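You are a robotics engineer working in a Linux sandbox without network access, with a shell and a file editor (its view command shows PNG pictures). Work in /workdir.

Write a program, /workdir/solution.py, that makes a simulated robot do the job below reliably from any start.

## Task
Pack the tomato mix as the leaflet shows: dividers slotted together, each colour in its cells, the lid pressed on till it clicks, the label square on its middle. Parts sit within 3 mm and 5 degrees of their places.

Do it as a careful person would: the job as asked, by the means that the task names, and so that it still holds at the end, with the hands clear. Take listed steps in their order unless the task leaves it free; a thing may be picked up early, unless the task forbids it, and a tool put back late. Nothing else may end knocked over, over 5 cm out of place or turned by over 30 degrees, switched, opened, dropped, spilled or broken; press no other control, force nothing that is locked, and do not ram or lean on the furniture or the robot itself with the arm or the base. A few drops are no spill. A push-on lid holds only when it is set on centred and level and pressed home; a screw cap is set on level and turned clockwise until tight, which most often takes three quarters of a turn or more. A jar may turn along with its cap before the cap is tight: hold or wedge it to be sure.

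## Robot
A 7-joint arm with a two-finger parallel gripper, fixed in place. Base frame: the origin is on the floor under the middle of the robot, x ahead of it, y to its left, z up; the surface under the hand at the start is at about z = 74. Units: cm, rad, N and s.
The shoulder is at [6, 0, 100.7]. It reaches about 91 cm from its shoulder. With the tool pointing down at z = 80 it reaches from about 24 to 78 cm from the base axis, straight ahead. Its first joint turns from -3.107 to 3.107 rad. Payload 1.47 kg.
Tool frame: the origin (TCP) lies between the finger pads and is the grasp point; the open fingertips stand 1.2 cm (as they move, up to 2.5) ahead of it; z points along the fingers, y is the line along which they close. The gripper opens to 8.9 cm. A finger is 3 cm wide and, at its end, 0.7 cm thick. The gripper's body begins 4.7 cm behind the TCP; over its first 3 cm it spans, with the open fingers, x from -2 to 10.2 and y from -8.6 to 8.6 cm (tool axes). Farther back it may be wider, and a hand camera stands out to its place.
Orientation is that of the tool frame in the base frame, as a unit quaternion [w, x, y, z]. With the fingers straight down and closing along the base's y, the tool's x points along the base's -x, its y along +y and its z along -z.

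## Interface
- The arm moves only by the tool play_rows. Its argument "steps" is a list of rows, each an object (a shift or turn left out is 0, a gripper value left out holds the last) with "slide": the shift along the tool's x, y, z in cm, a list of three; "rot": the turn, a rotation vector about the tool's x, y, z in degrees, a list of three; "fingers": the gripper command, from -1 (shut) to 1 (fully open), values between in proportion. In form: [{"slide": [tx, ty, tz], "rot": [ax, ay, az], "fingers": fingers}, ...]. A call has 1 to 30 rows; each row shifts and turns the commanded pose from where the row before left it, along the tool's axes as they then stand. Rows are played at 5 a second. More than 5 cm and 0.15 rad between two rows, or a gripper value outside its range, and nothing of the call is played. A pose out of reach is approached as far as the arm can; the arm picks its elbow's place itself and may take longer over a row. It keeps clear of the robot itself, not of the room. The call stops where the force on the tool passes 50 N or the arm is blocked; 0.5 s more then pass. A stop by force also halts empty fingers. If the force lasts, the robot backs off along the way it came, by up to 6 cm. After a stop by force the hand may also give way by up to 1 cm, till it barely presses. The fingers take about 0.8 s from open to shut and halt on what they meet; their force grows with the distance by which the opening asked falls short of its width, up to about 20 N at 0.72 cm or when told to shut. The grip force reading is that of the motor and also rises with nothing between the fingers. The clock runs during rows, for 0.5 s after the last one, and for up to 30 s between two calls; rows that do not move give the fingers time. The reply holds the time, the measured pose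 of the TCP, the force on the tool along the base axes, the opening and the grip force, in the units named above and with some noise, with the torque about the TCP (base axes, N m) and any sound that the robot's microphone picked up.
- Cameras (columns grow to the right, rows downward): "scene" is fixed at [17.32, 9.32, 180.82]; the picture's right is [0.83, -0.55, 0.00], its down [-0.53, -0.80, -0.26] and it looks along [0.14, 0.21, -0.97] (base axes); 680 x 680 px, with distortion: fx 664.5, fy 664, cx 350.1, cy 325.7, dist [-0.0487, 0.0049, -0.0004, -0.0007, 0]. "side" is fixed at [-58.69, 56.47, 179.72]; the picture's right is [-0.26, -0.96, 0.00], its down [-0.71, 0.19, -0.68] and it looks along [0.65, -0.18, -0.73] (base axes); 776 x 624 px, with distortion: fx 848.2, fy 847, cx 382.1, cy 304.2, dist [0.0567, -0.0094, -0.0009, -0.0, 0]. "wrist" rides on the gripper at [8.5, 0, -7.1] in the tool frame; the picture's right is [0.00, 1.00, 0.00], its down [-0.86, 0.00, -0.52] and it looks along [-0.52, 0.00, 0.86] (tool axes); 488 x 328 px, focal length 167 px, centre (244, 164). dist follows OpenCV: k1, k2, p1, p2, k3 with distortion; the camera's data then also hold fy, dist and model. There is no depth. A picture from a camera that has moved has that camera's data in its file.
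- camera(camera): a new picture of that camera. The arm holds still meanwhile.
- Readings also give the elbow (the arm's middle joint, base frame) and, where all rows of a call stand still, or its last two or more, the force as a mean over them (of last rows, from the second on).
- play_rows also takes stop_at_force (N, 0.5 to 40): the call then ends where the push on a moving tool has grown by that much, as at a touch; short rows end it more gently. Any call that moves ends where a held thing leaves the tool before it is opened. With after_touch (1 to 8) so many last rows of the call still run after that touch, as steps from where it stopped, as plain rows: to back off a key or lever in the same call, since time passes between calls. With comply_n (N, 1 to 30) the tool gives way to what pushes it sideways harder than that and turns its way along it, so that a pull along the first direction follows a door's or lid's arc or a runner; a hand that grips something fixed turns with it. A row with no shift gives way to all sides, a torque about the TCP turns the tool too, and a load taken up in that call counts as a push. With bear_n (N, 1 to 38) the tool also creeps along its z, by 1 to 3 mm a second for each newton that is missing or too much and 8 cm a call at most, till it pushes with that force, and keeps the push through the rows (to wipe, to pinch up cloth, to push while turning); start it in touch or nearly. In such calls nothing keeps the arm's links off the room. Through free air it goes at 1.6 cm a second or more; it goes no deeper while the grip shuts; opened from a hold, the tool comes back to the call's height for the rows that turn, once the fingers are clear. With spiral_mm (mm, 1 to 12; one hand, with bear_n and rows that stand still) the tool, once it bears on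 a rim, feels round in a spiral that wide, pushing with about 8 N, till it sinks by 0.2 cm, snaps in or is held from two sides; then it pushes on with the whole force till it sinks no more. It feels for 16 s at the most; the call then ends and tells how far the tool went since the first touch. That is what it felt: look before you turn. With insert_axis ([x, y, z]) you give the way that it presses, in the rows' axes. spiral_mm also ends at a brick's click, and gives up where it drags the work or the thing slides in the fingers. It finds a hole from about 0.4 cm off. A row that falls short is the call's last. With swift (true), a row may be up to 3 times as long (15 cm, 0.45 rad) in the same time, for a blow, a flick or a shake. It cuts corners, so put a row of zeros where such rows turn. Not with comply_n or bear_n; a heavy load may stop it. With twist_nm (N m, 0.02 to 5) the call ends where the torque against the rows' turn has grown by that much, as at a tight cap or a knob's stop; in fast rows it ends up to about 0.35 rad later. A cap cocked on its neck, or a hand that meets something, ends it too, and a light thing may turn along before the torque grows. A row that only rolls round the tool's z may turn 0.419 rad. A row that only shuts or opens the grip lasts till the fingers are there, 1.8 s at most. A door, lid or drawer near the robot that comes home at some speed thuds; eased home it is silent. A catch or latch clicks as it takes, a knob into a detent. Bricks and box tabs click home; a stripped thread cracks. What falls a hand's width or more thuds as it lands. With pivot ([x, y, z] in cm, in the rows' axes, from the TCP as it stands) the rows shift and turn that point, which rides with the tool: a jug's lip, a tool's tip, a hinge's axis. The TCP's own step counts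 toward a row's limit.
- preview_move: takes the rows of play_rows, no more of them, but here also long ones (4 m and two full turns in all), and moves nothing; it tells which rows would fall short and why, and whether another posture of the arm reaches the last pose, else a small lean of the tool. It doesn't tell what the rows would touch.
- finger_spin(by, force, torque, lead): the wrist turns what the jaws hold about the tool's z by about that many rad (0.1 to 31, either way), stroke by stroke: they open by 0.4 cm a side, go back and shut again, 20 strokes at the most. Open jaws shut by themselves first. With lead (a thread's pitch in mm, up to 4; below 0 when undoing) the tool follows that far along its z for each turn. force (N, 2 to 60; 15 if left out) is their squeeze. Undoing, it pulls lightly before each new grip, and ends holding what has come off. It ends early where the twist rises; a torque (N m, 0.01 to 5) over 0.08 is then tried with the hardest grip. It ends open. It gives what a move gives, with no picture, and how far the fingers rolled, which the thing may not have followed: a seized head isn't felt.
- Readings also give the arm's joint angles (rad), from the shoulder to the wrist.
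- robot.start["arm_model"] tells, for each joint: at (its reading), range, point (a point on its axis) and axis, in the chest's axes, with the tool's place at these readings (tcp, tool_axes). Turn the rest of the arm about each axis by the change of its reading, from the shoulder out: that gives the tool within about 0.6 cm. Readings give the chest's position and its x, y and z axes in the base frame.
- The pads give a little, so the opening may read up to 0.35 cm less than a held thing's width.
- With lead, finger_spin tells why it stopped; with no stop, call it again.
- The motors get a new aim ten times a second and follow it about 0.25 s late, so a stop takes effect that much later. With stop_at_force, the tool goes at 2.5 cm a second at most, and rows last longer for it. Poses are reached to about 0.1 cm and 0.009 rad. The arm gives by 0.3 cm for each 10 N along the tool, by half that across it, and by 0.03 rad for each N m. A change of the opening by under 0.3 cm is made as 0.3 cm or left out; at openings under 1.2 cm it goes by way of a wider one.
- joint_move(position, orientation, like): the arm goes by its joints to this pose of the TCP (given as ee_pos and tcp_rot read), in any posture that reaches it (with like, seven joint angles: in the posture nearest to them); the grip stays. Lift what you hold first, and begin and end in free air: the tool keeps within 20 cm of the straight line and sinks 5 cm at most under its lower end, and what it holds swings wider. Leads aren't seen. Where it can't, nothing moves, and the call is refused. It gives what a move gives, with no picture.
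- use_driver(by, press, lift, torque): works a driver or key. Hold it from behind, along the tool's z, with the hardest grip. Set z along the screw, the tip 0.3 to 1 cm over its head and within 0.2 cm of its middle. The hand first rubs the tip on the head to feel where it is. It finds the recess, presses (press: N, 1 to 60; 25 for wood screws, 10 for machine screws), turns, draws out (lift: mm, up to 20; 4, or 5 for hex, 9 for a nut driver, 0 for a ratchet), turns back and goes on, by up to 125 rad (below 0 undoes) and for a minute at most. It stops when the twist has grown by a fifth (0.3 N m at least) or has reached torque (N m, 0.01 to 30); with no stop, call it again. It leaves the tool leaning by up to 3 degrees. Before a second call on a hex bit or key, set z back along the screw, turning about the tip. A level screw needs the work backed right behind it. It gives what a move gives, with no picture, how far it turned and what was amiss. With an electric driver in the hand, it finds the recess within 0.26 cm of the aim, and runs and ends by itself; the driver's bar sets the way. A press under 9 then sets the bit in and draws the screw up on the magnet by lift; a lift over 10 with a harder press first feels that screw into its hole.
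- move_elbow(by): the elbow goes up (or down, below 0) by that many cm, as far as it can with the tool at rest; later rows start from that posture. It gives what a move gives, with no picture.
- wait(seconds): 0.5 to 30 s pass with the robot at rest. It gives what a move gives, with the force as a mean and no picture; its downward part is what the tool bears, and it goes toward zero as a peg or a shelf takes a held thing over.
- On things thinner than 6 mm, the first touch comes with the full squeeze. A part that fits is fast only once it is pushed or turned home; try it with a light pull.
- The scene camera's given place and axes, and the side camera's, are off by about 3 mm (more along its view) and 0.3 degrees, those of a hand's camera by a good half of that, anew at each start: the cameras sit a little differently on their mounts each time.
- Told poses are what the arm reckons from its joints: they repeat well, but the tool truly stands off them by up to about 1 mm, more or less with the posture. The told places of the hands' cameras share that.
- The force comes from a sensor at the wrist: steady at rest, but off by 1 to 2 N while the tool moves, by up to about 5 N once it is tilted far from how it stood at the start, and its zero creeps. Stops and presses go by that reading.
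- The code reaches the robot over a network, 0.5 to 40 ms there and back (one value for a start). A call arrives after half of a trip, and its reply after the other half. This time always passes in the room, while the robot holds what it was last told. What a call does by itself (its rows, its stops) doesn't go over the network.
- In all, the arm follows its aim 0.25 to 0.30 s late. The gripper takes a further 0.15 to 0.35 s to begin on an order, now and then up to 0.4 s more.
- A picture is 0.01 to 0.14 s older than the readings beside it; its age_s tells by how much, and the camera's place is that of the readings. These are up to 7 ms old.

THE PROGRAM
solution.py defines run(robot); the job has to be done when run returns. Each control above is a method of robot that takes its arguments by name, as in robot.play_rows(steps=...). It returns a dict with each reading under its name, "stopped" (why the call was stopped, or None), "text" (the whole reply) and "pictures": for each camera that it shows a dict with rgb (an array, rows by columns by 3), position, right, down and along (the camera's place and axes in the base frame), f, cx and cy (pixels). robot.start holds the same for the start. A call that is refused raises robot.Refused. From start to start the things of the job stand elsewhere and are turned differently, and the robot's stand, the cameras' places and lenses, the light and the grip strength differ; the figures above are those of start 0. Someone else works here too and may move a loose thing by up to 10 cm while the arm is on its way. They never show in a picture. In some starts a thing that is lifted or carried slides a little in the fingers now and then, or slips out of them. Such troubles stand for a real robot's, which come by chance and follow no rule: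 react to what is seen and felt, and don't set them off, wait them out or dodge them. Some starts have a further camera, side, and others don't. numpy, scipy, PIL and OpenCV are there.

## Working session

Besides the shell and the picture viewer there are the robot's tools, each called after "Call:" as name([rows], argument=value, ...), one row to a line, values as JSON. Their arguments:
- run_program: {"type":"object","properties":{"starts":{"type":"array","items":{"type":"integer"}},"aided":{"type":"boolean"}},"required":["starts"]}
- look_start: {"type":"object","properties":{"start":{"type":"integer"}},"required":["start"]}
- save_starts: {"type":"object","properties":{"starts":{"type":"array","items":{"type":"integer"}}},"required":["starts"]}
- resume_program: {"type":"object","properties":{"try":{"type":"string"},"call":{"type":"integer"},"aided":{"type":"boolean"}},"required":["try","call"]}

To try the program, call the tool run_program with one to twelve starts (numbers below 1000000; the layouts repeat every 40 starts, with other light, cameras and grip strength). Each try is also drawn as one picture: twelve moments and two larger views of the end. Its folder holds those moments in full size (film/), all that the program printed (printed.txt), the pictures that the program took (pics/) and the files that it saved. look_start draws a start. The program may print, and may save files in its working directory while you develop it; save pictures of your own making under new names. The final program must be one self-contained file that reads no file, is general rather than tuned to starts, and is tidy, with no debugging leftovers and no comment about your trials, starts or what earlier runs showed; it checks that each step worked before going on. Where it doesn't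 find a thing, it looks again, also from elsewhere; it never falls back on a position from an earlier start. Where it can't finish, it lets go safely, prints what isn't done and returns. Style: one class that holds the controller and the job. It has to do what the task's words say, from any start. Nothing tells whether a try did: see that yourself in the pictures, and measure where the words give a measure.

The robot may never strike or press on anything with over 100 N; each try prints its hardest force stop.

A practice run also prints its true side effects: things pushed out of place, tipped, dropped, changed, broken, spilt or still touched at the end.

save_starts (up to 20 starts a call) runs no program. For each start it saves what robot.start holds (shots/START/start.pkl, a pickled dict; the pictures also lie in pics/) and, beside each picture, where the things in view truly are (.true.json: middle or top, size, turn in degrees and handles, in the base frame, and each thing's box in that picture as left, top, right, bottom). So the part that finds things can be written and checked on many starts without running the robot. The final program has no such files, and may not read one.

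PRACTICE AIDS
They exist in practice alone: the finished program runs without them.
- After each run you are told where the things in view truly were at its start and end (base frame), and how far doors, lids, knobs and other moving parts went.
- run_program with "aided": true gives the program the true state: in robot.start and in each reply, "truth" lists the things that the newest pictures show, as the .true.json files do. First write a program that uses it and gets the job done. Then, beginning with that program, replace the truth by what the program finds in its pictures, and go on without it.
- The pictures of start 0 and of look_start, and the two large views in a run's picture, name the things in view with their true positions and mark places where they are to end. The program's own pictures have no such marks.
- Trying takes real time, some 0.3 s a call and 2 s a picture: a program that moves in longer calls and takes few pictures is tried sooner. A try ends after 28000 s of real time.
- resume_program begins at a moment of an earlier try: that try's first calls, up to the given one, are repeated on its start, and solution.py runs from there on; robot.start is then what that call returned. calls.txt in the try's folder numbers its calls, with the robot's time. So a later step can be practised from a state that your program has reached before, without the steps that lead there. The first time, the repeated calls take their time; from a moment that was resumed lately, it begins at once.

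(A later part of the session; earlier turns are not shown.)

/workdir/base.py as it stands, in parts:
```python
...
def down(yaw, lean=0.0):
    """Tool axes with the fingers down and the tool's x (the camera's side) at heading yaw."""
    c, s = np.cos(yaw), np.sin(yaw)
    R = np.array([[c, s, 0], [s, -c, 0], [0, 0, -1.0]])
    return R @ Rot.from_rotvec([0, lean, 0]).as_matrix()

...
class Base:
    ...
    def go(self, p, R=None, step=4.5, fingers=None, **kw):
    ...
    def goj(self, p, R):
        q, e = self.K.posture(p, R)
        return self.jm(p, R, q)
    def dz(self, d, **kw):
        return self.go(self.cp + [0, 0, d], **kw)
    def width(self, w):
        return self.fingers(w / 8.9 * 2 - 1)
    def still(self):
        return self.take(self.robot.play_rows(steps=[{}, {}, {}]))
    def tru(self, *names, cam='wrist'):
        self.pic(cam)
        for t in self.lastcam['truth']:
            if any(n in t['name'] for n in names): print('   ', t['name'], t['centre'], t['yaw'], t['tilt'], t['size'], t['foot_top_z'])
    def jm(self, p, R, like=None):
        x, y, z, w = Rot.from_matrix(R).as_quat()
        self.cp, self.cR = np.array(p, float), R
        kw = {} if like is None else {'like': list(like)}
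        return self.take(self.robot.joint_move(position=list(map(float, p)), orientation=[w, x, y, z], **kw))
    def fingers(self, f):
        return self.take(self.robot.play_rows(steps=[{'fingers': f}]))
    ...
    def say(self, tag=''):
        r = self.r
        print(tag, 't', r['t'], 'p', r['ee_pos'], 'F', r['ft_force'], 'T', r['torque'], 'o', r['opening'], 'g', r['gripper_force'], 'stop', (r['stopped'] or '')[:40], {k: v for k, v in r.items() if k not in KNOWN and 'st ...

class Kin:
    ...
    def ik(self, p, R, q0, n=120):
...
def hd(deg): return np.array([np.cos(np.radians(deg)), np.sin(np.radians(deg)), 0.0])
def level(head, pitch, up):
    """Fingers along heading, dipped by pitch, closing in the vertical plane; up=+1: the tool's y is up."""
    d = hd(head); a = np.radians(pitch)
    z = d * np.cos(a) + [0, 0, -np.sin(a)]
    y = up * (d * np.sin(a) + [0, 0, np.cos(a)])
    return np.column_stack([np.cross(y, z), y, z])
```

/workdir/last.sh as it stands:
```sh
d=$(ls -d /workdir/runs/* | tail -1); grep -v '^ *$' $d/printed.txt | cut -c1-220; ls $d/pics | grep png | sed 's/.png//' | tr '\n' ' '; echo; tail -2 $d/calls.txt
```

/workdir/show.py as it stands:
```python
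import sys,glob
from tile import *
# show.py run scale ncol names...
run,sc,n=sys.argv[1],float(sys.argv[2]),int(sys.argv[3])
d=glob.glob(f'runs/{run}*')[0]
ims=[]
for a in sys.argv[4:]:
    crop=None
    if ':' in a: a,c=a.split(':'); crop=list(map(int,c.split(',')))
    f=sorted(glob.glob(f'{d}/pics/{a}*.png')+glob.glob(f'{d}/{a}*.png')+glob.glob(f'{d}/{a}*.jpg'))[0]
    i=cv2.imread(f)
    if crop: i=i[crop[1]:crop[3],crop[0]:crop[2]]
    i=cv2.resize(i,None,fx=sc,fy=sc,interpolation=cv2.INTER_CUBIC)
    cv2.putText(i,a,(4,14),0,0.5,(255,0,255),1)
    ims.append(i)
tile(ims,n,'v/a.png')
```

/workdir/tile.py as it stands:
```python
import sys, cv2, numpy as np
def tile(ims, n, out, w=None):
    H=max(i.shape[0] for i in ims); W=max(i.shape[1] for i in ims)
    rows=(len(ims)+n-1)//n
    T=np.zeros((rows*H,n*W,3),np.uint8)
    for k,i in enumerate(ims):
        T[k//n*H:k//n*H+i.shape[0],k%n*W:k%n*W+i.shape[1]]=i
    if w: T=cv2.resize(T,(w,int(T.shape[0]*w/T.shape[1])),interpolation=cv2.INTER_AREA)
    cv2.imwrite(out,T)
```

Call:
resume_program(try="011_start0", call=312, aided=true)

```text
start 0: the program ran to its end; ended at 398 s after 41 calls; force stops 0; side effects: mix dispenser tipped; mix label is still touched; mix label does not stay where it was left; picture: runs/012_start0/film.png
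truly, at the start (base frame, cm): long divider middle [56.3, 10.7, 76.1], turned -56.0 degrees; short divider middle [46.3, 4.0, 76.1], turned -56.0 degrees; short divider middle [49.7, 6.3, 76.1], turned -56.0 degrees; short divider middle [53.0, 8.5, 76.1], turned -56.0 degrees; cocktail tomato middle [20.3, 42.6, 76.0], turned -126.0 degrees; cocktail tomato middle [22.9, 57.6, 76.0], turned -79.0 degrees; cocktail tomato middle [10.8, 41.2, 76.0], turned -32.0 degrees; cocktail tomato middle [24.3, 48.1, 76.0], turned 15.0 degrees; cocktail tomato middle [28.4, 53.6, 76.0], turned 62.0 degrees; cocktail tomato middle [14.8, 46.6, 76.0], turned 109.0 degrees; cocktail tomato middle [18.9, 52.1, 76.0], turned 156.0 degrees; cocktail tomato middle [16.3, 37.1, 76.0], turned -157.0 degrees; tomato label middle [5.4, 62.8, 81.0], turned -64.0 degrees; domed lid middle [69.4, 31.2, 75.0], turned 141.0 degrees; cell punnet middle [37.5, 33.9, 76.6], turned -45.0 degrees; pulp tray middle [19.6, 47.4, 74.7], turned -36.0 degrees
truly, at the end (base frame, cm): long divider middle [37.7, 33.9, 76.5], turned -45.0 degrees; short divider middle [41.1, 30.5, 76.5], turned 45.0 degrees; short divider middle [37.6, 34.0, 76.5], turned 45.0 degrees; short divider middle [34.2, 37.4, 76.5], turned 45.0 degrees; cocktail tomato middle [30.9, 37.4, 76.6], turned -127.0 degrees; cocktail tomato middle [44.2, 30.7, 76.6], turned -83.0 degrees; cocktail tomato middle [37.6, 30.7, 76.6], turned -28.0 degrees; cocktail tomato middle [40.9, 27.2, 76.6], turned 9.0 degrees; cocktail tomato middle [34.0, 40.8, 76.6], turned 66.0 degrees; cocktail tomato middle [37.4, 37.4, 76.6], turned 107.0 degrees; cocktail tomato middle [40.5, 33.8, 76.6], turned 156.0 degrees; cocktail tomato middle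 [34.3, 34.0, 76.6], turned -159.0 degrees; tomato label middle [6.7, 63.6, 88.3], turned -63.0 degrees; domed lid middle [37.6, 33.9, 79.0], turned 135.0 degrees; narrow label dispenser middle [6.3, 63.4, 81.6], turned -63.0 degrees; pulp tray middle [19.6, 47.4, 74.7], turned -36.0 degrees
ato label [7.5, 63.9, 83.9] -64.0 13 [6.0, 4.2, 0.0] [82.9, 84.8]
    narrow label dispenser [11.6, 65.9, 78.9] -64.0 13 [7.2, 12.0, 7.3] [74.0, 83.7]
3.2 70 F along -1.5 up -9.8 None
    tomato label [7.9, 64.0, 84.3] -63.0 15 [6.0, 4.2, 0.0] [83.3, 85.3]
    narrow label dispenser [11.8, 66.0, 79.1] -63.0 15 [7.2, 12.0, 7.3] [74.0, 84.2]
    tomato label [6.4, 63.5, 88.2] -63.0 71 [6.0, 4.2, 0.0] [86.2, 90.2]
    narrow label dispenser [5.2, 62.9, 81.7] -63.0 71 [7.2, 12.0, 7.3] [74.9, 88.6]
```

```bash
cd /workdir; sh last.sh
```

```text
grip t 372.7 p [2.28, 61.32, 81.77] F [0.0, 2.3, 2.7] T [-0.1, -0.12, -0.42] o 0.05 g 15.8 stop  {}
0 30 F along -0.7 up -5.6 None
    tomato label [5.5, 62.9, 81.4] -64.0 0 [6.0, 4.2, 0.0] [81.0, 81.8]
    narrow label dispenser [10.5, 65.4, 77.6] -64.0 0 [7.2, 12.0, 7.3] [74.0, 81.2]
0 50 F along -3.8 up -7.3 None
    tomato label [5.6, 62.9, 81.5] -64.0 0 [6.0, 4.2, 0.0] [81.0, 82.1]
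    narrow label dispenser [10.5, 65.4, 77.6] -64.0 0 [7.2, 12.0, 7.3] [74.0, 81.2]
0 70 F along -4.5 up -8.5 None
    tomato label [5.7, 63.0, 81.7] -63.0 0 [6.0, 4.2, 0.0] [81.1, 82.3]
    narrow label dispenser [10.6, 65.4, 77.7] -63.0 0 [7.2, 12.0, 7.3] [74.0, 81.4]
0.3 70 F along -4.9 up -7.7 None
    tomato label [5.9, 63.1, 81.9] -64.0 2 [6.0, 4.2, 0.0] [81.3, 82.6]
    narrow label dispenser [10.6, 65.4, 77.8] -64.0 2 [7.2, 12.0, 7.3] [74.0, 81.6]
0.6 70 F along -5.0 up -7.1 None
    tomato label [6.1, 63.1, 82.2] -63.0 3 [6.0, 4.2, 0.0] [81.5, 82.9]
    narrow label dispenser [10.7, 65.5, 77.9] -63.0 3 [7.2, 12.0, 7.3] [74.0, 81.9]
1.0 70 F along -5.4 up -6.8 None
    tomato label [6.3, 63.3, 82.5] -64.0 5 [6.0, 4.2, 0.0] [81.8, 83.2]
    narrow label dispenser [10.8, 65.5, 78.1] -64.0 5 [7.2, 12.0, 7.3] [74.0, 82.2]
1.4 70 F along -4.2 up -7.7 None
    tomato label [6.6, 63.4, 82.8] -64.0 7 [6.0, 4.2, 0.0] [82.1, 83.6]
    narrow label dispenser [11.1, 65.7, 78.3] -64.0 7 [7.2, 12.0, 7.3] [74.0, 82.6]
1.8 70 F along -4.3 up -7.9 None
    tomato label [6.9, 63.6, 83.2] -64.0 9 [6.0, 4.2, 0.0] [82.4, 84.0]
    narrow label dispenser [11.2, 65.7, 78.5] -64.0 9 [7.2, 12.0, 7.3] [74.0, 83.0]
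2.2 70 F along -3.6 up -7.8 None
    tomato label [7.2, 63.7, 83.5] -64.0 11 [6.0, 4.2, 0.0] [82.7, 84.4]
    narrow label dispenser [11.4, 65.8, 78.7] -64.0 11 [7.2, 12.0, 7.3] [74.0, 83.3]
2.6 70 F along -3.0 up -8.5 None
    tomato label [7.5, 63.9, 83.9] -64.0 13 [6.0, 4.2, 0.0] [82.9, 84.8]
    narrow label dispenser [11.6, 65.9, 78.9] -64.0 13 [7.2, 12.0, 7.3] [74.0, 83.7]
3.2 70 F along -1.5 up -9.8 None
    tomato label [7.9, 64.0, 84.3] -63.0 15 [6.0, 4.2, 0.0] [83.3, 85.3]
    narrow label dispenser [11.8, 66.0, 79.1] -63.0 15 [7.2, 12.0, 7.3] [74.0, 84.2]
    tomato label [6.4, 63.5, 88.2] -63.0 71 [6.0, 4.2, 0.0] [86.2, 90.2]
    narrow label dispenser [5.2, 62.9, 81.7] -63.0 71 [7.2, 12.0, 7.3] [74.9, 88.6]
364_wrist 368_wrist 371_wrist 374_wrist 377_wrist 380_wrist 383_wrist 386_wrist 389_wrist 392_wrist 395_wrist 396_side 399_wrist 400_side 401_scene 
352 398.3 s camera
353 398.4 s camera
```

```bash
cd /workdir; python3 show.py 012 5 3 364:190,110,310,240 368:190,110,310,240 371:190,110,310,240 374:190,110,310,240 383:190,110,310,240 395:190,110,310,240
```

```text
(no output)
```

View /workdir/v/a.png

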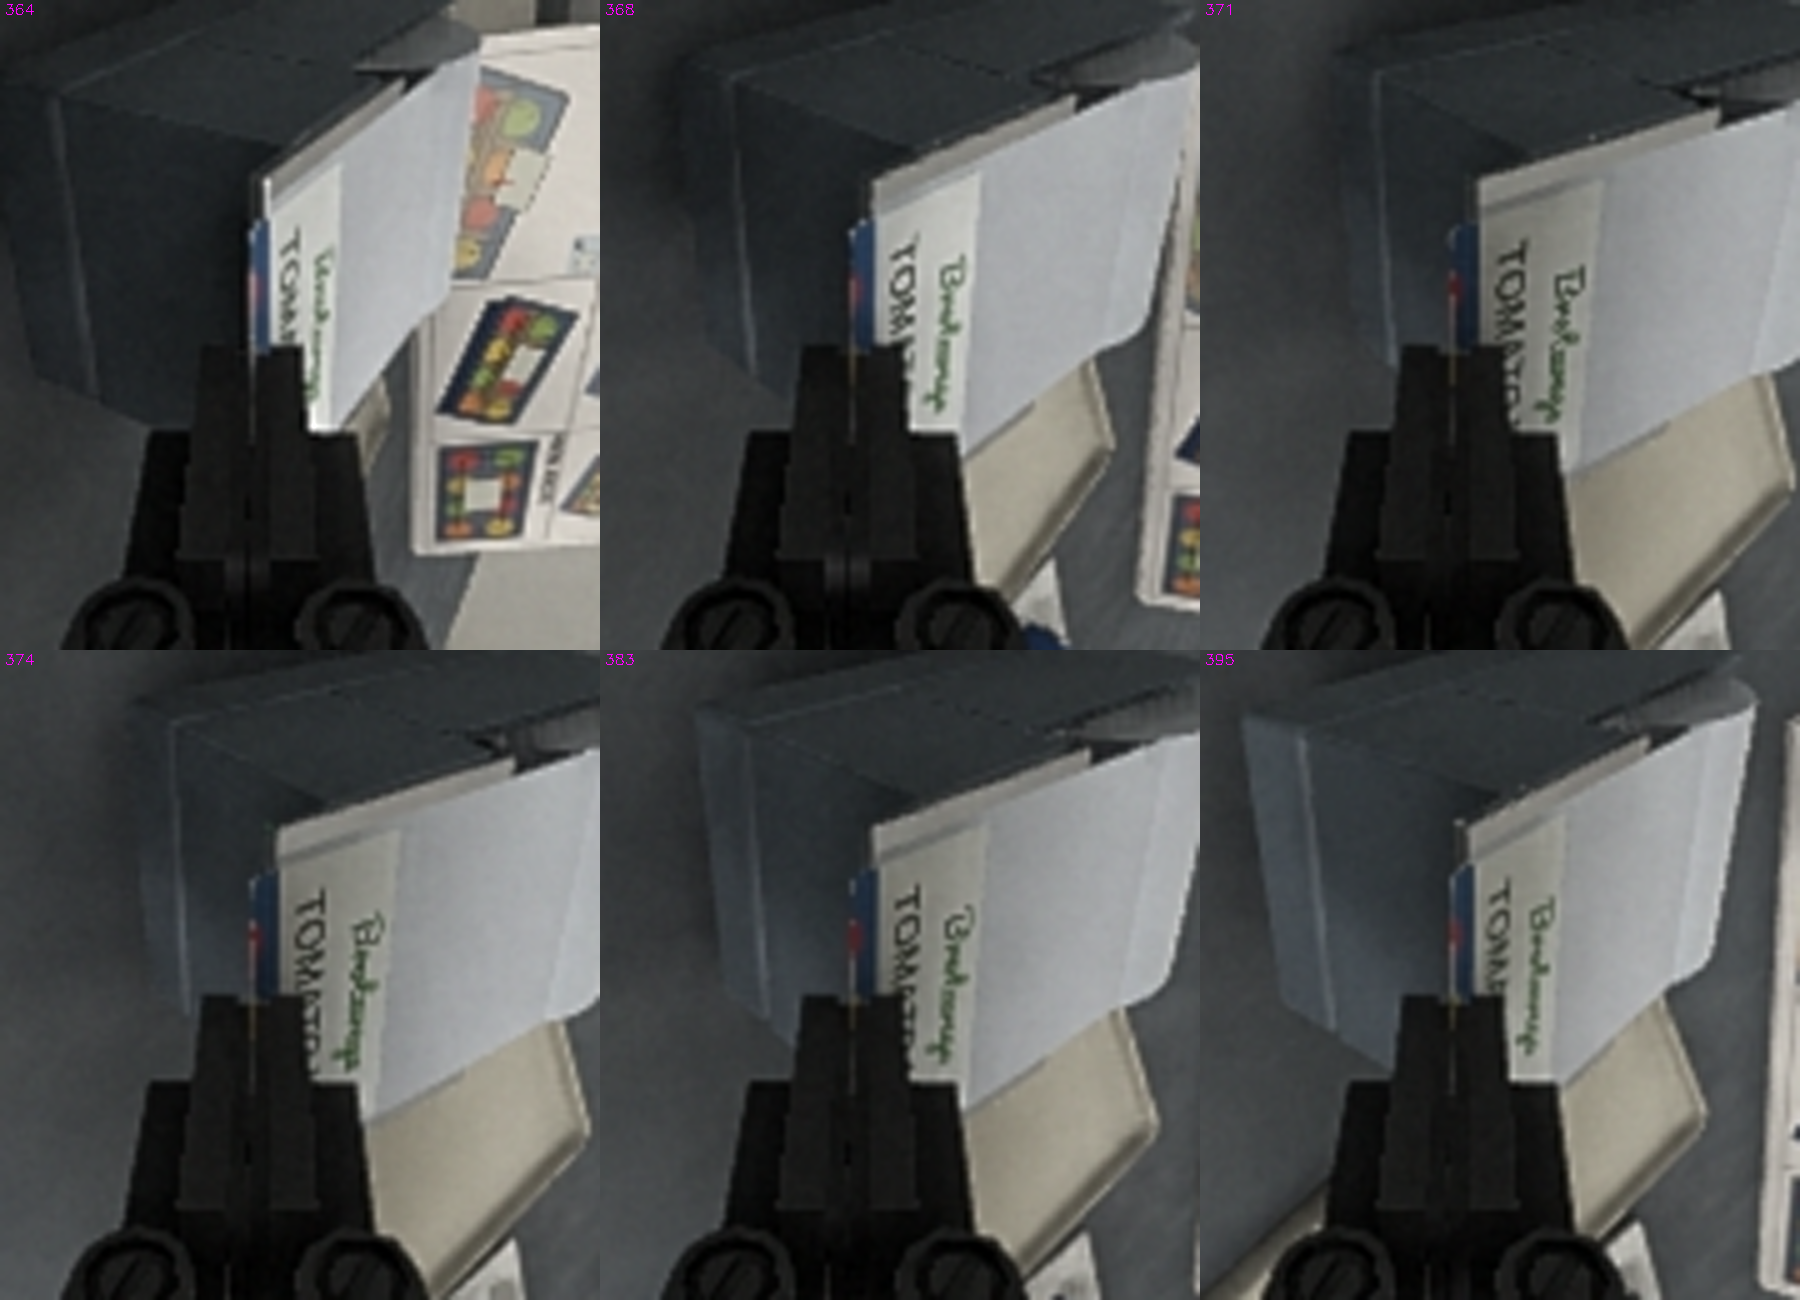

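```bash
cd /workdir; cat > explore.py <<'E'
def run(robot):
    b = Base(robot)
    L = np.array([5.4, 62.8, 81.0]); ly = -64
    d = hd(ly + 90); up = np.array([0, 0, 1.0])
    R = level(ly + 90, 15, 1)
    tip = L - d * (2.1 - 1.0) + up * 0.1
    b.go(tip - R[:, 2] * 2.47, R, step=0.5); b.still(); b.say('open')
    b.fingers(-1); b.still(); b.say('grip')
    edge = L - d * 0.7; free = 0.4
    def pose(s, th, pitch, lift=0):
        R = level(ly + 90, pitch, 1); a = np.radians(th)
        tip = edge + d * s + (free + s) * (-d * np.cos(a) + up * np.sin(a)) + up * lift
        b.go(tip - R[:, 2] * 2.47, R, step=0.3); b.still()
        F = np.array(b.r['ft_force'])
        print(s, th, lift, 'F along', round(F @ d, 1), 'up', round(F[2], 1), b.r.get('heard')); b.tru('label')
    for a in (30, 50, 70, 90, 100): pose(0, a, a)
    for l in (0.1, 0.2, 0.3, 0.5): pose(0, 100, 100, l)
    for s in (0.7, 1.1, 1.4, 1.8, 2.4, 2.8, 3.3):
        pose(s, 100, 100)
    print(' '*2000)
E
cat base.py explore.py > solution.py
```

```text
(no output)
```

Call:
resume_program(try="011_start0", call=312, aided=true)

```text
start 0: the program ran to its end; ended at 410 s after 52 calls; force stops 0; side effects: none; picture: runs/013_start0/film.png
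truly, at the start (base frame, cm): long divider middle [56.3, 10.7, 76.1], turned -56.0 degrees; short divider middle [46.3, 4.0, 76.1], turned -56.0 degrees; short divider middle [49.7, 6.3, 76.1], turned -56.0 degrees; short divider middle [53.0, 8.5, 76.1], turned -56.0 degrees; cocktail tomato middle [20.3, 42.6, 76.0], turned -126.0 degrees; cocktail tomato middle [22.9, 57.6, 76.0], turned -79.0 degrees; cocktail tomato middle [10.8, 41.2, 76.0], turned -32.0 degrees; cocktail tomato middle [24.3, 48.1, 76.0], turned 15.0 degrees; cocktail tomato middle [28.4, 53.6, 76.0], turned 62.0 degrees; cocktail tomato middle [14.8, 46.6, 76.0], turned 109.0 degrees; cocktail tomato middle [18.9, 52.1, 76.0], turned 156.0 degrees; cocktail tomato middle [16.3, 37.1, 76.0], turned -157.0 degrees; tomato label middle [5.4, 62.8, 81.0], turned -64.0 degrees; domed lid middle [69.4, 31.2, 75.0], turned 141.0 degrees; cell punnet middle [37.5, 33.9, 76.6], turned -45.0 degrees; pulp tray middle [19.6, 47.4, 74.7], turned -36.0 degrees
truly, at the end (base frame, cm): long divider middle [37.7, 33.9, 76.5], turned -45.0 degrees; short divider middle [41.1, 30.5, 76.5], turned 45.0 degrees; short divider middle [37.6, 34.0, 76.5], turned 45.0 degrees; short divider middle [34.2, 37.4, 76.5], turned 45.0 degrees; cocktail tomato middle [30.9, 37.4, 76.6], turned -127.0 degrees; cocktail tomato middle [44.2, 30.7, 76.6], turned -83.0 degrees; cocktail tomato middle [37.6, 30.7, 76.6], turned -28.0 degrees; cocktail tomato middle [40.9, 27.2, 76.6], turned 9.0 degrees; cocktail tomato middle [34.0, 40.8, 76.6], turned 66.0 degrees; cocktail tomato middle [37.4, 37.4, 76.6], turned 107.0 degrees; cocktail tomato middle [40.5, 33.8, 76.6], turned 156.0 degrees; cocktail tomato middle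 [34.3, 34.0, 76.6], turned -159.0 degrees; tomato label middle [7.4, 63.7, 81.0], turned -64.0 degrees; domed lid middle [37.6, 33.9, 79.0], turned 135.0 degrees; narrow label dispenser middle [12.5, 66.2, 77.6], turned -64.0 degrees; pulp tray middle [19.6, 47.4, 74.7], turned -36.0 degrees
0 [6.0, 4.2, 0.0] [81.0, 81.1]
    narrow label dispenser [12.5, 66.2, 77.6] -64.0 0 [7.2, 12.0, 7.3] [74.0, 81.2]
2.8 100 0 F along -0.0 up -0.3 None
    tomato label [7.4, 63.7, 81.0] -64.0 0 [6.0, 4.2, 0.0] [81.0, 81.1]
    narrow label dispenser [12.5, 66.2, 77.6] -64.0 0 [7.2, 12.0, 7.3] [74.0, 81.2]
3.3 100 0 F along -0.8 up -0.1 None
    tomato label [7.4, 63.7, 81.0] -64.0 0 [6.0, 4.2, 0.0] [81.0, 81.1]
    narrow label dispenser [12.5, 66.2, 77.6] -64.0 0 [7.2, 12.0, 7.3] [74.0, 81.2]
```

```bash
cd /workdir; sh last.sh | sed 's/\[7.2, 12.0, 7.3\]//; s/\[6.0, 4.2, 0.0\]//; s/narrow label dispenser/D/; s/tomato label/L/' | tr '\n' '~' | sed 's/~    / /g' | tr '~' '\n'
```

```text
open t 371.3 p [2.27, 61.32, 81.66] F [-1.3, 3.3, -0.2] T [-0.13, -0.07, -0.53] o 2.0 g 0.0 stop  {}
grip t 373.8 p [2.28, 61.31, 81.78] F [-0.6, 3.1, 2.4] T [-0.12, -0.18, -0.55] o 0.05 g 15.8 stop  {}
0 30 0 F along 1.3 up 1.5 None L [5.5, 62.9, 81.4] -64.0 0  [81.0, 81.7] D [10.5, 65.4, 77.6] -64.0 0  [74.0, 81.2]
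0 50 0 F along 0.7 up 2.8 None L [5.6, 63.0, 81.6] -64.0 0  [81.0, 82.1] D [10.5, 65.4, 77.6] -64.0 0  [74.0, 81.2]
0 70 0 F along 0.0 up 0.6 None L [5.8, 63.0, 81.7] -64.0 0  [81.0, 82.4] D [10.5, 65.4, 77.6] -64.0 0  [74.0, 81.2]
0 90 0 F along -0.5 up -0.2 None L [6.0, 63.1, 81.7] -64.0 0  [81.0, 82.5] D [10.5, 65.4, 77.6] -64.0 0  [74.0, 81.2]
0 100 0 F along 0.1 up -0.3 None L [6.0, 63.1, 81.7] -64.0 0  [81.0, 82.4] D [10.5, 65.4, 77.6] -64.0 0  [74.0, 81.2]
0 100 0.1 F along 0.4 up -1.3 None L [6.0, 63.1, 81.7] -64.0 0  [81.0, 82.4] D [10.5, 65.4, 77.6] -64.0 0  [74.0, 81.2]
0 100 0.2 F along 0.3 up -1.4 None L [6.0, 63.1, 81.7] -64.0 0  [81.0, 82.4] D [10.5, 65.4, 77.6] -64.0 0  [74.0, 81.2]
0 100 0.3 F along 0.4 up -1.3 None L [6.0, 63.1, 81.7] -64.0 0  [81.0, 82.4] D [10.5, 65.4, 77.6] -64.0 0  [74.0, 81.2]
0 100 0.5 F along 0.9 up -2.3 None L [6.0, 63.1, 81.7] -64.0 0  [81.0, 82.4] D [10.5, 65.4, 77.6] -64.0 0  [74.0, 81.2]
0.7 100 0 F along -2.9 up -2.4 None L [6.0, 63.2, 81.6] -64.0 0  [81.0, 82.3] D [10.5, 65.4, 77.6] -64.0 0  [74.0, 81.2]
1.1 100 0 F along -4.5 up -4.7 None L [6.2, 63.2, 81.8] -63.0 1  [81.2, 82.5] D [10.6, 65.4, 77.8] -63.0 1  [74.0, 81.5]
1.4 100 0 F along -5.2 up -4.2 None L [6.4, 63.3, 82.1] -63.0 3  [81.5, 82.7] D [10.7, 65.5, 77.9] -63.0 3  [74.0, 81.8]
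1.8 100 0 F along -5.4 up -3.7 None L [6.7, 63.5, 82.5] -64.0 5  [81.9, 83.2] D [10.9, 65.6, 78.2] -64.0 5  [74.0, 82.3]
STOP stopped in row 4: the held thing left the tool; the commanded pose is now the measured one
2.4 100 0 F along -0.2 up -0.6 None L [7.4, 63.7, 81.0] -64.0 0  [81.0, 81.1] D [12.5, 66.2, 77.6] -64.0 0  [74.0, 81.2]
2.8 100 0 F along -0.0 up -0.3 None L [7.4, 63.7, 81.0] -64.0 0  [81.0, 81.1] D [12.5, 66.2, 77.6] -64.0 0  [74.0, 81.2]
3.3 100 0 F along -0.8 up -0.1 None L [7.4, 63.7, 81.0] -64.0 0  [81.0, 81.1] D [12.5, 66.2, 77.6] -64.0 0  [74.0, 81.2]
365_wrist 369_wrist 372_wrist 375_wrist 378_wrist 381_wrist 384_wrist 387_wrist 390_wrist 393_wrist 397_wrist 400_wrist 403_wrist 406_wrist 409_wrist 412_wrist 
363 409.8 s play_rows
364 409.8 s camera
```

```bash
cd /workdir; cat > explore.py <<'E'
def run(robot):
    b = Base(robot)
    L = np.array([5.4, 62.8, 81.0]); ly = -64
    d = hd(ly + 90); up = np.array([0, 0, 1.0])
    b.goj([37, 34, 98], down(np.radians(45))); b.width(2.0)
    R = level(ly + 90, 12, 1)
    edge = L - d * 0.7; free = 0.4
    tip = edge - d * free + up * 0.3
    p = tip - R[:, 2] * 2.47
    q, e = b.K.ik(p - d * 5 + [0, 0, 12], R, [1.5, .8, 0.7, 1.7, -2.0, 1.35, .9])
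    b.jm(p - d * 5 + [0, 0, 12], R, q)
    b.go(p - d * 5); b.go(p, step=0.5); b.still(); b.say('open'); F0 = np.array(b.r['mean force'])
    def rep(tag):
        b.still(); F = np.array(b.r['mean force']) - F0
        print(tag, (b.p - p).round(2), 'F along', round(F @ d, 1), 'up', round(F[2], 1), b.r['opening'], b.r.get('heard')); b.tru('label')
    b.fingers(-1); rep('grip')
    for k in range(8):
        b.dz(0.15); rep('up')
    print(' '*2000)
E
cat base.py explore.py > solution.py; cat > lastl.sh <<'E'
sh /workdir/last.sh | sed 's/\[7.2, 12.0, 7.3\]//; s/\[6.0, 4.2, 0.0\]//; s/narrow label dispenser/D/; s/tomato label/L/' | tr '\n' '~' | sed 's/~    / /g' | tr '~' '\n'
E
```

```text
(no output)
```

Call:
run_program(starts=[0], aided=true)

```text
start 0: the program ran to its end; ended at 31 s after 33 calls; force stops 0; side effects: mix label is still touched; picture: runs/014_start0/film.png
truly, at the start (base frame, cm): long divider middle [56.3, 10.7, 76.1], turned -56.0 degrees; short divider middle [46.3, 4.0, 76.1], turned -56.0 degrees; short divider middle [49.7, 6.3, 76.1], turned -56.0 degrees; short divider middle [53.0, 8.5, 76.1], turned -56.0 degrees; cocktail tomato middle [20.3, 42.6, 76.0], turned -126.0 degrees; cocktail tomato middle [22.9, 57.6, 76.0], turned -79.0 degrees; cocktail tomato middle [10.8, 41.2, 76.0], turned -32.0 degrees; cocktail tomato middle [24.3, 48.1, 76.0], turned 15.0 degrees; cocktail tomato middle [28.4, 53.6, 76.0], turned 62.0 degrees; cocktail tomato middle [14.8, 46.6, 76.0], turned 109.0 degrees; cocktail tomato middle [18.9, 52.1, 76.0], turned 156.0 degrees; cocktail tomato middle [16.3, 37.1, 76.0], turned -157.0 degrees; tomato label middle [5.4, 62.8, 81.0], turned -64.0 degrees; domed lid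 middle [69.4, 31.2, 75.0], turned 141.0 degrees; cell punnet middle [37.5, 33.9, 76.6], turned -45.0 degrees; pulp tray middle [19.6, 47.4, 74.7], turned -36.0 degrees
truly, at the end (base frame, cm): long divider middle [56.3, 10.7, 76.1], turned -56.0 degrees; short divider middle [46.3, 4.0, 76.1], turned -56.0 degrees; short divider middle [49.7, 6.3, 76.1], turned -56.0 degrees; short divider middle [53.0, 8.5, 76.1], turned -56.0 degrees; cocktail tomato middle [20.3, 42.6, 76.0], turned -126.0 degrees; cocktail tomato middle [22.9, 57.6, 76.0], turned -79.0 degrees; cocktail tomato middle [10.8, 41.2, 76.0], turned -32.0 degrees; cocktail tomato middle [24.3, 48.1, 76.0], turned 15.0 degrees; cocktail tomato middle [28.4, 53.6, 76.0], turned 62.0 degrees; cocktail tomato middle [14.8, 46.6, 76.0], turned 109.0 degrees; cocktail tomato middle [18.9, 52.1, 76.0], turned 156.0 degrees; cocktail tomato middle [16.3, 37.1, 76.0], turned -157.0 degrees; tomato label middle [5.8, 63.0, 82.3], turned -63.0 degrees; domed lid middle [69.4, 31.2, 75.0], turned 141.0 degrees; narrow label dispenser middle [10.5, 65.4, 78.2], turned -63.0 degrees; pulp tray middle [19.6, 47.4, 74.7], turned -36.0 degrees
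3]
    narrow label dispenser [10.6, 65.4, 78.1] -63.0 4 [7.2, 12.0, 7.3] [74.0, 82.1]
up [0.21 0.09 1.05] F along 3.0 up -9.6 0.05 None
    tomato label [5.7, 63.0, 82.2] -64.0 5 [6.0, 4.2, 0.0] [81.9, 82.5]
    narrow label dispenser [10.5, 65.4, 78.2] -64.0 5 [7.2, 12.0, 7.3] [74.0, 82.3]
up [0.24 0.1  1.16] F along 3.0 up -9.5 0.05 None
    tomato label [5.8, 63.0, 82.3] -63.0 6 [6.0, 4.2, 0.0] [81.9, 82.6]
    narrow label dispenser [10.5, 65.4, 78.2] -63.0 6 [7.2, 12.0, 7.3] [74.0, 82.4]
```

```bash
cd /workdir; sh lastl.sh
```

```text
open t 12.6 p [2.24, 61.26, 81.83] F [-1.2, 3.8, -0.4] T [-0.1, -0.08, -0.59] o 1.95 g 0.1 stop  {}
grip [-0.02  0.03 -0.03] F along -1.8 up -1.0 0.05 None L [5.4, 62.9, 81.3] -64.0 0  [81.1, 81.5] D [10.5, 65.4, 77.7] -64.0 0  [74.0, 81.3]
up [0.04 0.05 0.09] F along 0.8 up -2.8 0.05 None L [5.5, 62.9, 81.4] -64.0 1  [81.2, 81.6] D [10.5, 65.4, 77.7] -64.0 1  [74.0, 81.4]
up [0.09 0.06 0.2 ] F along 1.1 up -7.8 0.05 None L [5.5, 63.0, 81.5] -64.0 1  [81.2, 81.7] D [10.6, 65.4, 77.8] -64.0 1  [74.0, 81.5]
up [0.13 0.03 0.32] F along 2.5 up -8.6 0.05 None L [5.6, 62.9, 81.6] -64.0 2  [81.3, 81.8] D [10.6, 65.4, 77.8] -64.0 2  [74.0, 81.7]
up [0.17 0.09 0.5 ] F along 2.8 up -9.0 0.05 None L [5.7, 63.0, 81.7] -64.0 3  [81.5, 82.0] D [10.6, 65.4, 77.9] -64.0 3  [74.0, 81.8]
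up [0.19 0.11 0.69] F along 3.6 up -9.6 0.05 None L [5.7, 63.0, 81.9] -64.0 4  [81.6, 82.2] D [10.6, 65.4, 78.0] -64.0 4  [74.0, 82.0]
up [0.2  0.06 0.79] F along 3.6 up -9.9 0.05 None L [5.7, 63.0, 82.0] -63.0 4  [81.7, 82.3] D [10.6, 65.4, 78.1] -63.0 4  [74.0, 82.1]
up [0.21 0.09 1.05] F along 3.0 up -9.6 0.05 None L [5.7, 63.0, 82.2] -64.0 5  [81.9, 82.5] D [10.5, 65.4, 78.2] -64.0 5  [74.0, 82.3]
up [0.24 0.1  1.16] F along 3.0 up -9.5 0.05 None L [5.8, 63.0, 82.3] -63.0 6  [81.9, 82.6] D [10.5, 65.4, 78.2] -63.0 6  [74.0, 82.4]
000_scene 000_side 000_wrist 011_wrist 015_wrist 018_wrist 021_wrist 025_wrist 028_wrist 031_wrist 035_wrist 038_wrist 
32 31.0 s play_rows
33 31.0 s camera
```

```bash
cd /workdir; head -10 runs/014*/calls.txt | tail -5; cat > explore.py <<'E'
def run(robot):
    b = Base(robot)
    L = np.array([5.4, 62.8, 81.0]); ly = -64
    d = hd(ly + 90); up = np.array([0, 0, 1.0]); s = hd(ly)
    edge = L - d * 0.7
    def pose(off, pitch=5, rv=(0, 0, 0), **kw):
        R = Rot.from_rotvec(np.radians(rv)).as_matrix() @ level(ly + 90, pitch, 1)
        b.go(edge + off - R[:, 2] * (2.47 + 0.25), R, **{'step': 0.3, **kw})
    pose(0 * d); b.still(); F0 = np.array(b.r['mean force']); T0 = np.array(b.r['torque'])
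    def rep(tag):
        b.still(); F = np.array(b.r['mean force']) - F0; T = np.array(b.r['torque']) - T0
        print(tag, 'F', round(F @ d, 1), round(F @ s, 1), round(F[2], 1), 'T', round(T @ d, 2), round(T @ s, 2), round(T[2], 2), b.r['opening'], b.r.get('heard')); b.tru('label')
    b.fingers(-1); rep('grip')
    for k in (0.2, 0.4, 0.6):
        pose(-up * k); rep('down')
    for k in (0.2, 0.4, 0.6):
        pose(-up * 0.6 - d * k); rep('down+out')
    pose(0 * d); rep('back')
    for a in (2, 4, 7):
        pose(up * a * 0.04, rv=d * a); rep('roll')
    pose(0 * d); rep('back')
    for a in (2, 5):
        pose(0 * d, rv=up * a); rep('yaw')
    pose(0 * d); rep('back')
    pose(up * 3 - d * 3, step=5); rep('fast')
    print(' '*2000)
E
cat base.py explore.py > solution.py
```

```text
6 12.6 s play_rows
7 14.5 s play_rows
8 15.7 s play_rows
9 15.7 s camera
10 16.4 s play_rows
```

Call:
resume_program(try="014_start0", call=6, aided=true)

```text
start 0: the program ran to its end; ended at 47 s after 50 calls; force stops 0; side effects: mix label is still touched; picture: runs/015_start0/film.png
truly, at the start (base frame, cm): long divider middle [56.3, 10.7, 76.1], turned -56.0 degrees; short divider middle [46.3, 4.0, 76.1], turned -56.0 degrees; short divider middle [49.7, 6.3, 76.1], turned -56.0 degrees; short divider middle [53.0, 8.5, 76.1], turned -56.0 degrees; cocktail tomato middle [20.3, 42.6, 76.0], turned -126.0 degrees; cocktail tomato middle [22.9, 57.6, 76.0], turned -79.0 degrees; cocktail tomato middle [10.8, 41.2, 76.0], turned -32.0 degrees; cocktail tomato middle [24.3, 48.1, 76.0], turned 15.0 degrees; cocktail tomato middle [28.4, 53.6, 76.0], turned 62.0 degrees; cocktail tomato middle [14.8, 46.6, 76.0], turned 109.0 degrees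; cocktail tomato middle [18.9, 52.1, 76.0], turned 156.0 degrees; cocktail tomato middle [16.3, 37.1, 76.0], turned -157.0 degrees; tomato label middle [5.4, 62.8, 81.0], turned -64.0 degrees; domed lid middle [69.4, 31.2, 75.0], turned 141.0 degrees; cell punnet middle [37.5, 33.9, 76.6], turned -45.0 degrees; pulp tray middle [19.6, 47.4, 74.7], turned -36.0 degrees
truly, at the end (base frame, cm): long divider middle [56.3, 10.7, 76.1], turned -56.0 degrees; short divider middle [46.3, 4.0, 76.1], turned -56.0 degrees; short divider middle [49.7, 6.3, 76.1], turned -56.0 degrees; short divider middle [53.0, 8.5, 76.1], turned -56.0 degrees; cocktail tomato middle [20.3, 42.6, 76.0], turned -126.0 degrees; cocktail tomato middle [22.9, 57.6, 76.0], turned -79.0 degrees; cocktail tomato middle [10.8, 41.2, 76.0], turned -32.0 degrees; cocktail tomato middle [24.3, 48.1, 76.0], turned 15.0 degrees; cocktail tomato middle [28.4, 53.6, 76.0], turned 62.0 degrees; cocktail tomato middle [14.8, 46.6, 76.0], turned 109.0 degrees; cocktail tomato middle [18.9, 52.1, 76.0], turned 156.0 degrees; cocktail tomato middle [16.3, 37.1, 76.0], turned -157.0 degrees; tomato label middle [2.7, 61.5, 83.8], turned -63.0 degrees; domed lid middle [69.4, 31.2, 75.0], turned 141.0 degrees; narrow label dispenser middle [10.5, 65.4, 77.6], turned -64.0 degrees; pulp tray middle [19.6, 47.4, 74.7], turned -36.0 degrees
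1.2]
    narrow label dispenser [10.5, 65.4, 77.6] -64.0 0 [7.2, 12.0, 7.3] [74.0, 81.2]
back F -0.3 -0.1 0.8 T -0.01 -0.1 -0.01 0.05 None
    tomato label [5.3, 62.8, 81.3] -63.0 16 [6.0, 4.2, 0.0] [80.9, 81.7]
    narrow label dispenser [10.5, 65.4, 77.6] -64.0 0 [7.2, 12.0, 7.3] [74.0, 81.2]
fast F 0.3 0.0 0.4 T 0.0 -0.08 -0.02 0.05 None
    tomato label [2.7, 61.5, 83.8] -63.0 6 [6.0, 4.2, 0.0] [83.6, 84.1]
    narrow label dispenser [10.5, 65.4, 77.6] -64.0 0 [7.2, 12.0, 7.3] [74.0, 81.2]
```

```bash
cd /workdir; sh lastl.sh
```

```text
grip F 0.5 -0.0 2.5 T 0.06 0.06 -0.07 0.05 None L [5.4, 62.8, 81.1] -64.0 0  [81.0, 81.2] D [10.5, 65.4, 77.6] -64.0 0  [74.0, 81.2]
down F -0.7 1.3 6.1 T -0.03 0.17 -0.12 0.05 None L [5.4, 62.9, 81.1] -64.0 0  [81.0, 81.2] D [10.5, 65.4, 77.6] -64.0 0  [74.0, 81.2]
down F -1.5 2.5 9.7 T -0.11 0.26 -0.11 0.05 None L [5.4, 62.9, 81.1] -64.0 0  [81.0, 81.2] D [10.5, 65.4, 77.6] -64.0 0  [74.0, 81.2]
down F -2.4 4.2 13.4 T -0.1 0.36 -0.18 0.05 None L [5.4, 62.9, 81.1] -64.0 0  [81.0, 81.1] D [10.5, 65.4, 77.6] -64.0 0  [74.0, 81.2]
down+out F 0.6 2.2 12.7 T -0.1 0.34 -0.01 0.05 None L [5.4, 62.9, 81.1] -64.0 0  [81.0, 81.1] D [10.5, 65.4, 77.6] -64.0 0  [74.0, 81.2]
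down+out F 2.1 2.3 12.5 T -0.12 0.34 -0.12 0.05 None L [5.4, 62.9, 81.1] -64.0 0  [81.0, 81.1] D [10.5, 65.4, 77.6] -64.0 0  [74.0, 81.2]
down+out F 5.0 0.6 11.7 T -0.11 0.32 -0.02 0.05 None L [5.4, 62.9, 81.1] -64.0 0  [81.0, 81.1] D [10.5, 65.4, 77.6] -64.0 0  [74.0, 81.2]
back F -0.1 -0.1 3.6 T -0.03 0.03 -0.18 0.05 None L [5.4, 62.9, 81.1] -64.0 0  [81.0, 81.2] D [10.5, 65.4, 77.6] -64.0 0  [74.0, 81.2]
roll F 0.5 -0.9 1.2 T -0.32 -0.05 -0.12 0.08 None L [5.4, 62.9, 81.1] -64.0 0  [81.0, 81.3] D [10.5, 65.4, 77.6] -64.0 0  [74.0, 81.2]
roll F 0.4 0.1 0.5 T -0.01 -0.06 0.0 0.05 None L [5.3, 62.8, 81.5] -64.0 16  [80.9, 82.1] D [10.5, 65.4, 77.6] -64.0 0  [74.0, 81.2]
roll F 0.0 0.1 0.6 T -0.01 -0.04 0.02 0.05 None L [5.3, 62.8, 81.8] -63.0 22  [80.9, 82.6] D [10.5, 65.4, 77.6] -64.0 0  [74.0, 81.2]
back F 0.3 -0.3 0.4 T -0.0 -0.04 -0.02 0.05 None L [5.3, 62.8, 81.3] -63.0 17  [80.9, 81.7] D [10.5, 65.4, 77.6] -64.0 0  [74.0, 81.2]
yaw F 0.2 0.1 1.1 T -0.01 -0.08 -0.01 0.05 None L [5.3, 62.8, 81.5] -61.0 24  [80.9, 82.1] D [10.5, 65.4, 77.6] -64.0 0  [74.0, 81.2]
yaw F -0.7 0.5 1.2 T 0.03 -0.09 0.2 0.05 None L [5.3, 62.9, 81.1] -58.0 2  [81.0, 81.2] D [10.5, 65.4, 77.6] -64.0 0  [74.0, 81.2]
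back F -0.3 -0.1 0.8 T -0.01 -0.1 -0.01 0.05 None L [5.3, 62.8, 81.3] -63.0 16  [80.9, 81.7] D [10.5, 65.4, 77.6] -64.0 0  [74.0, 81.2]
fast F 0.3 0.0 0.4 T 0.0 -0.08 -0.02 0.05 None L [2.7, 61.5, 83.8] -63.0 6  [83.6, 84.1] D [10.5, 65.4, 77.6] -64.0 0  [74.0, 81.2]
015_wrist 018_wrist 021_wrist 025_wrist 028_wrist 031_wrist 035_wrist 038_wrist 041_wrist 045_wrist 048_wrist 051_wrist 055_wrist 058_wrist 061_wrist 065_wrist 
55 46.8 s play_rows
56 46.8 s camera
```

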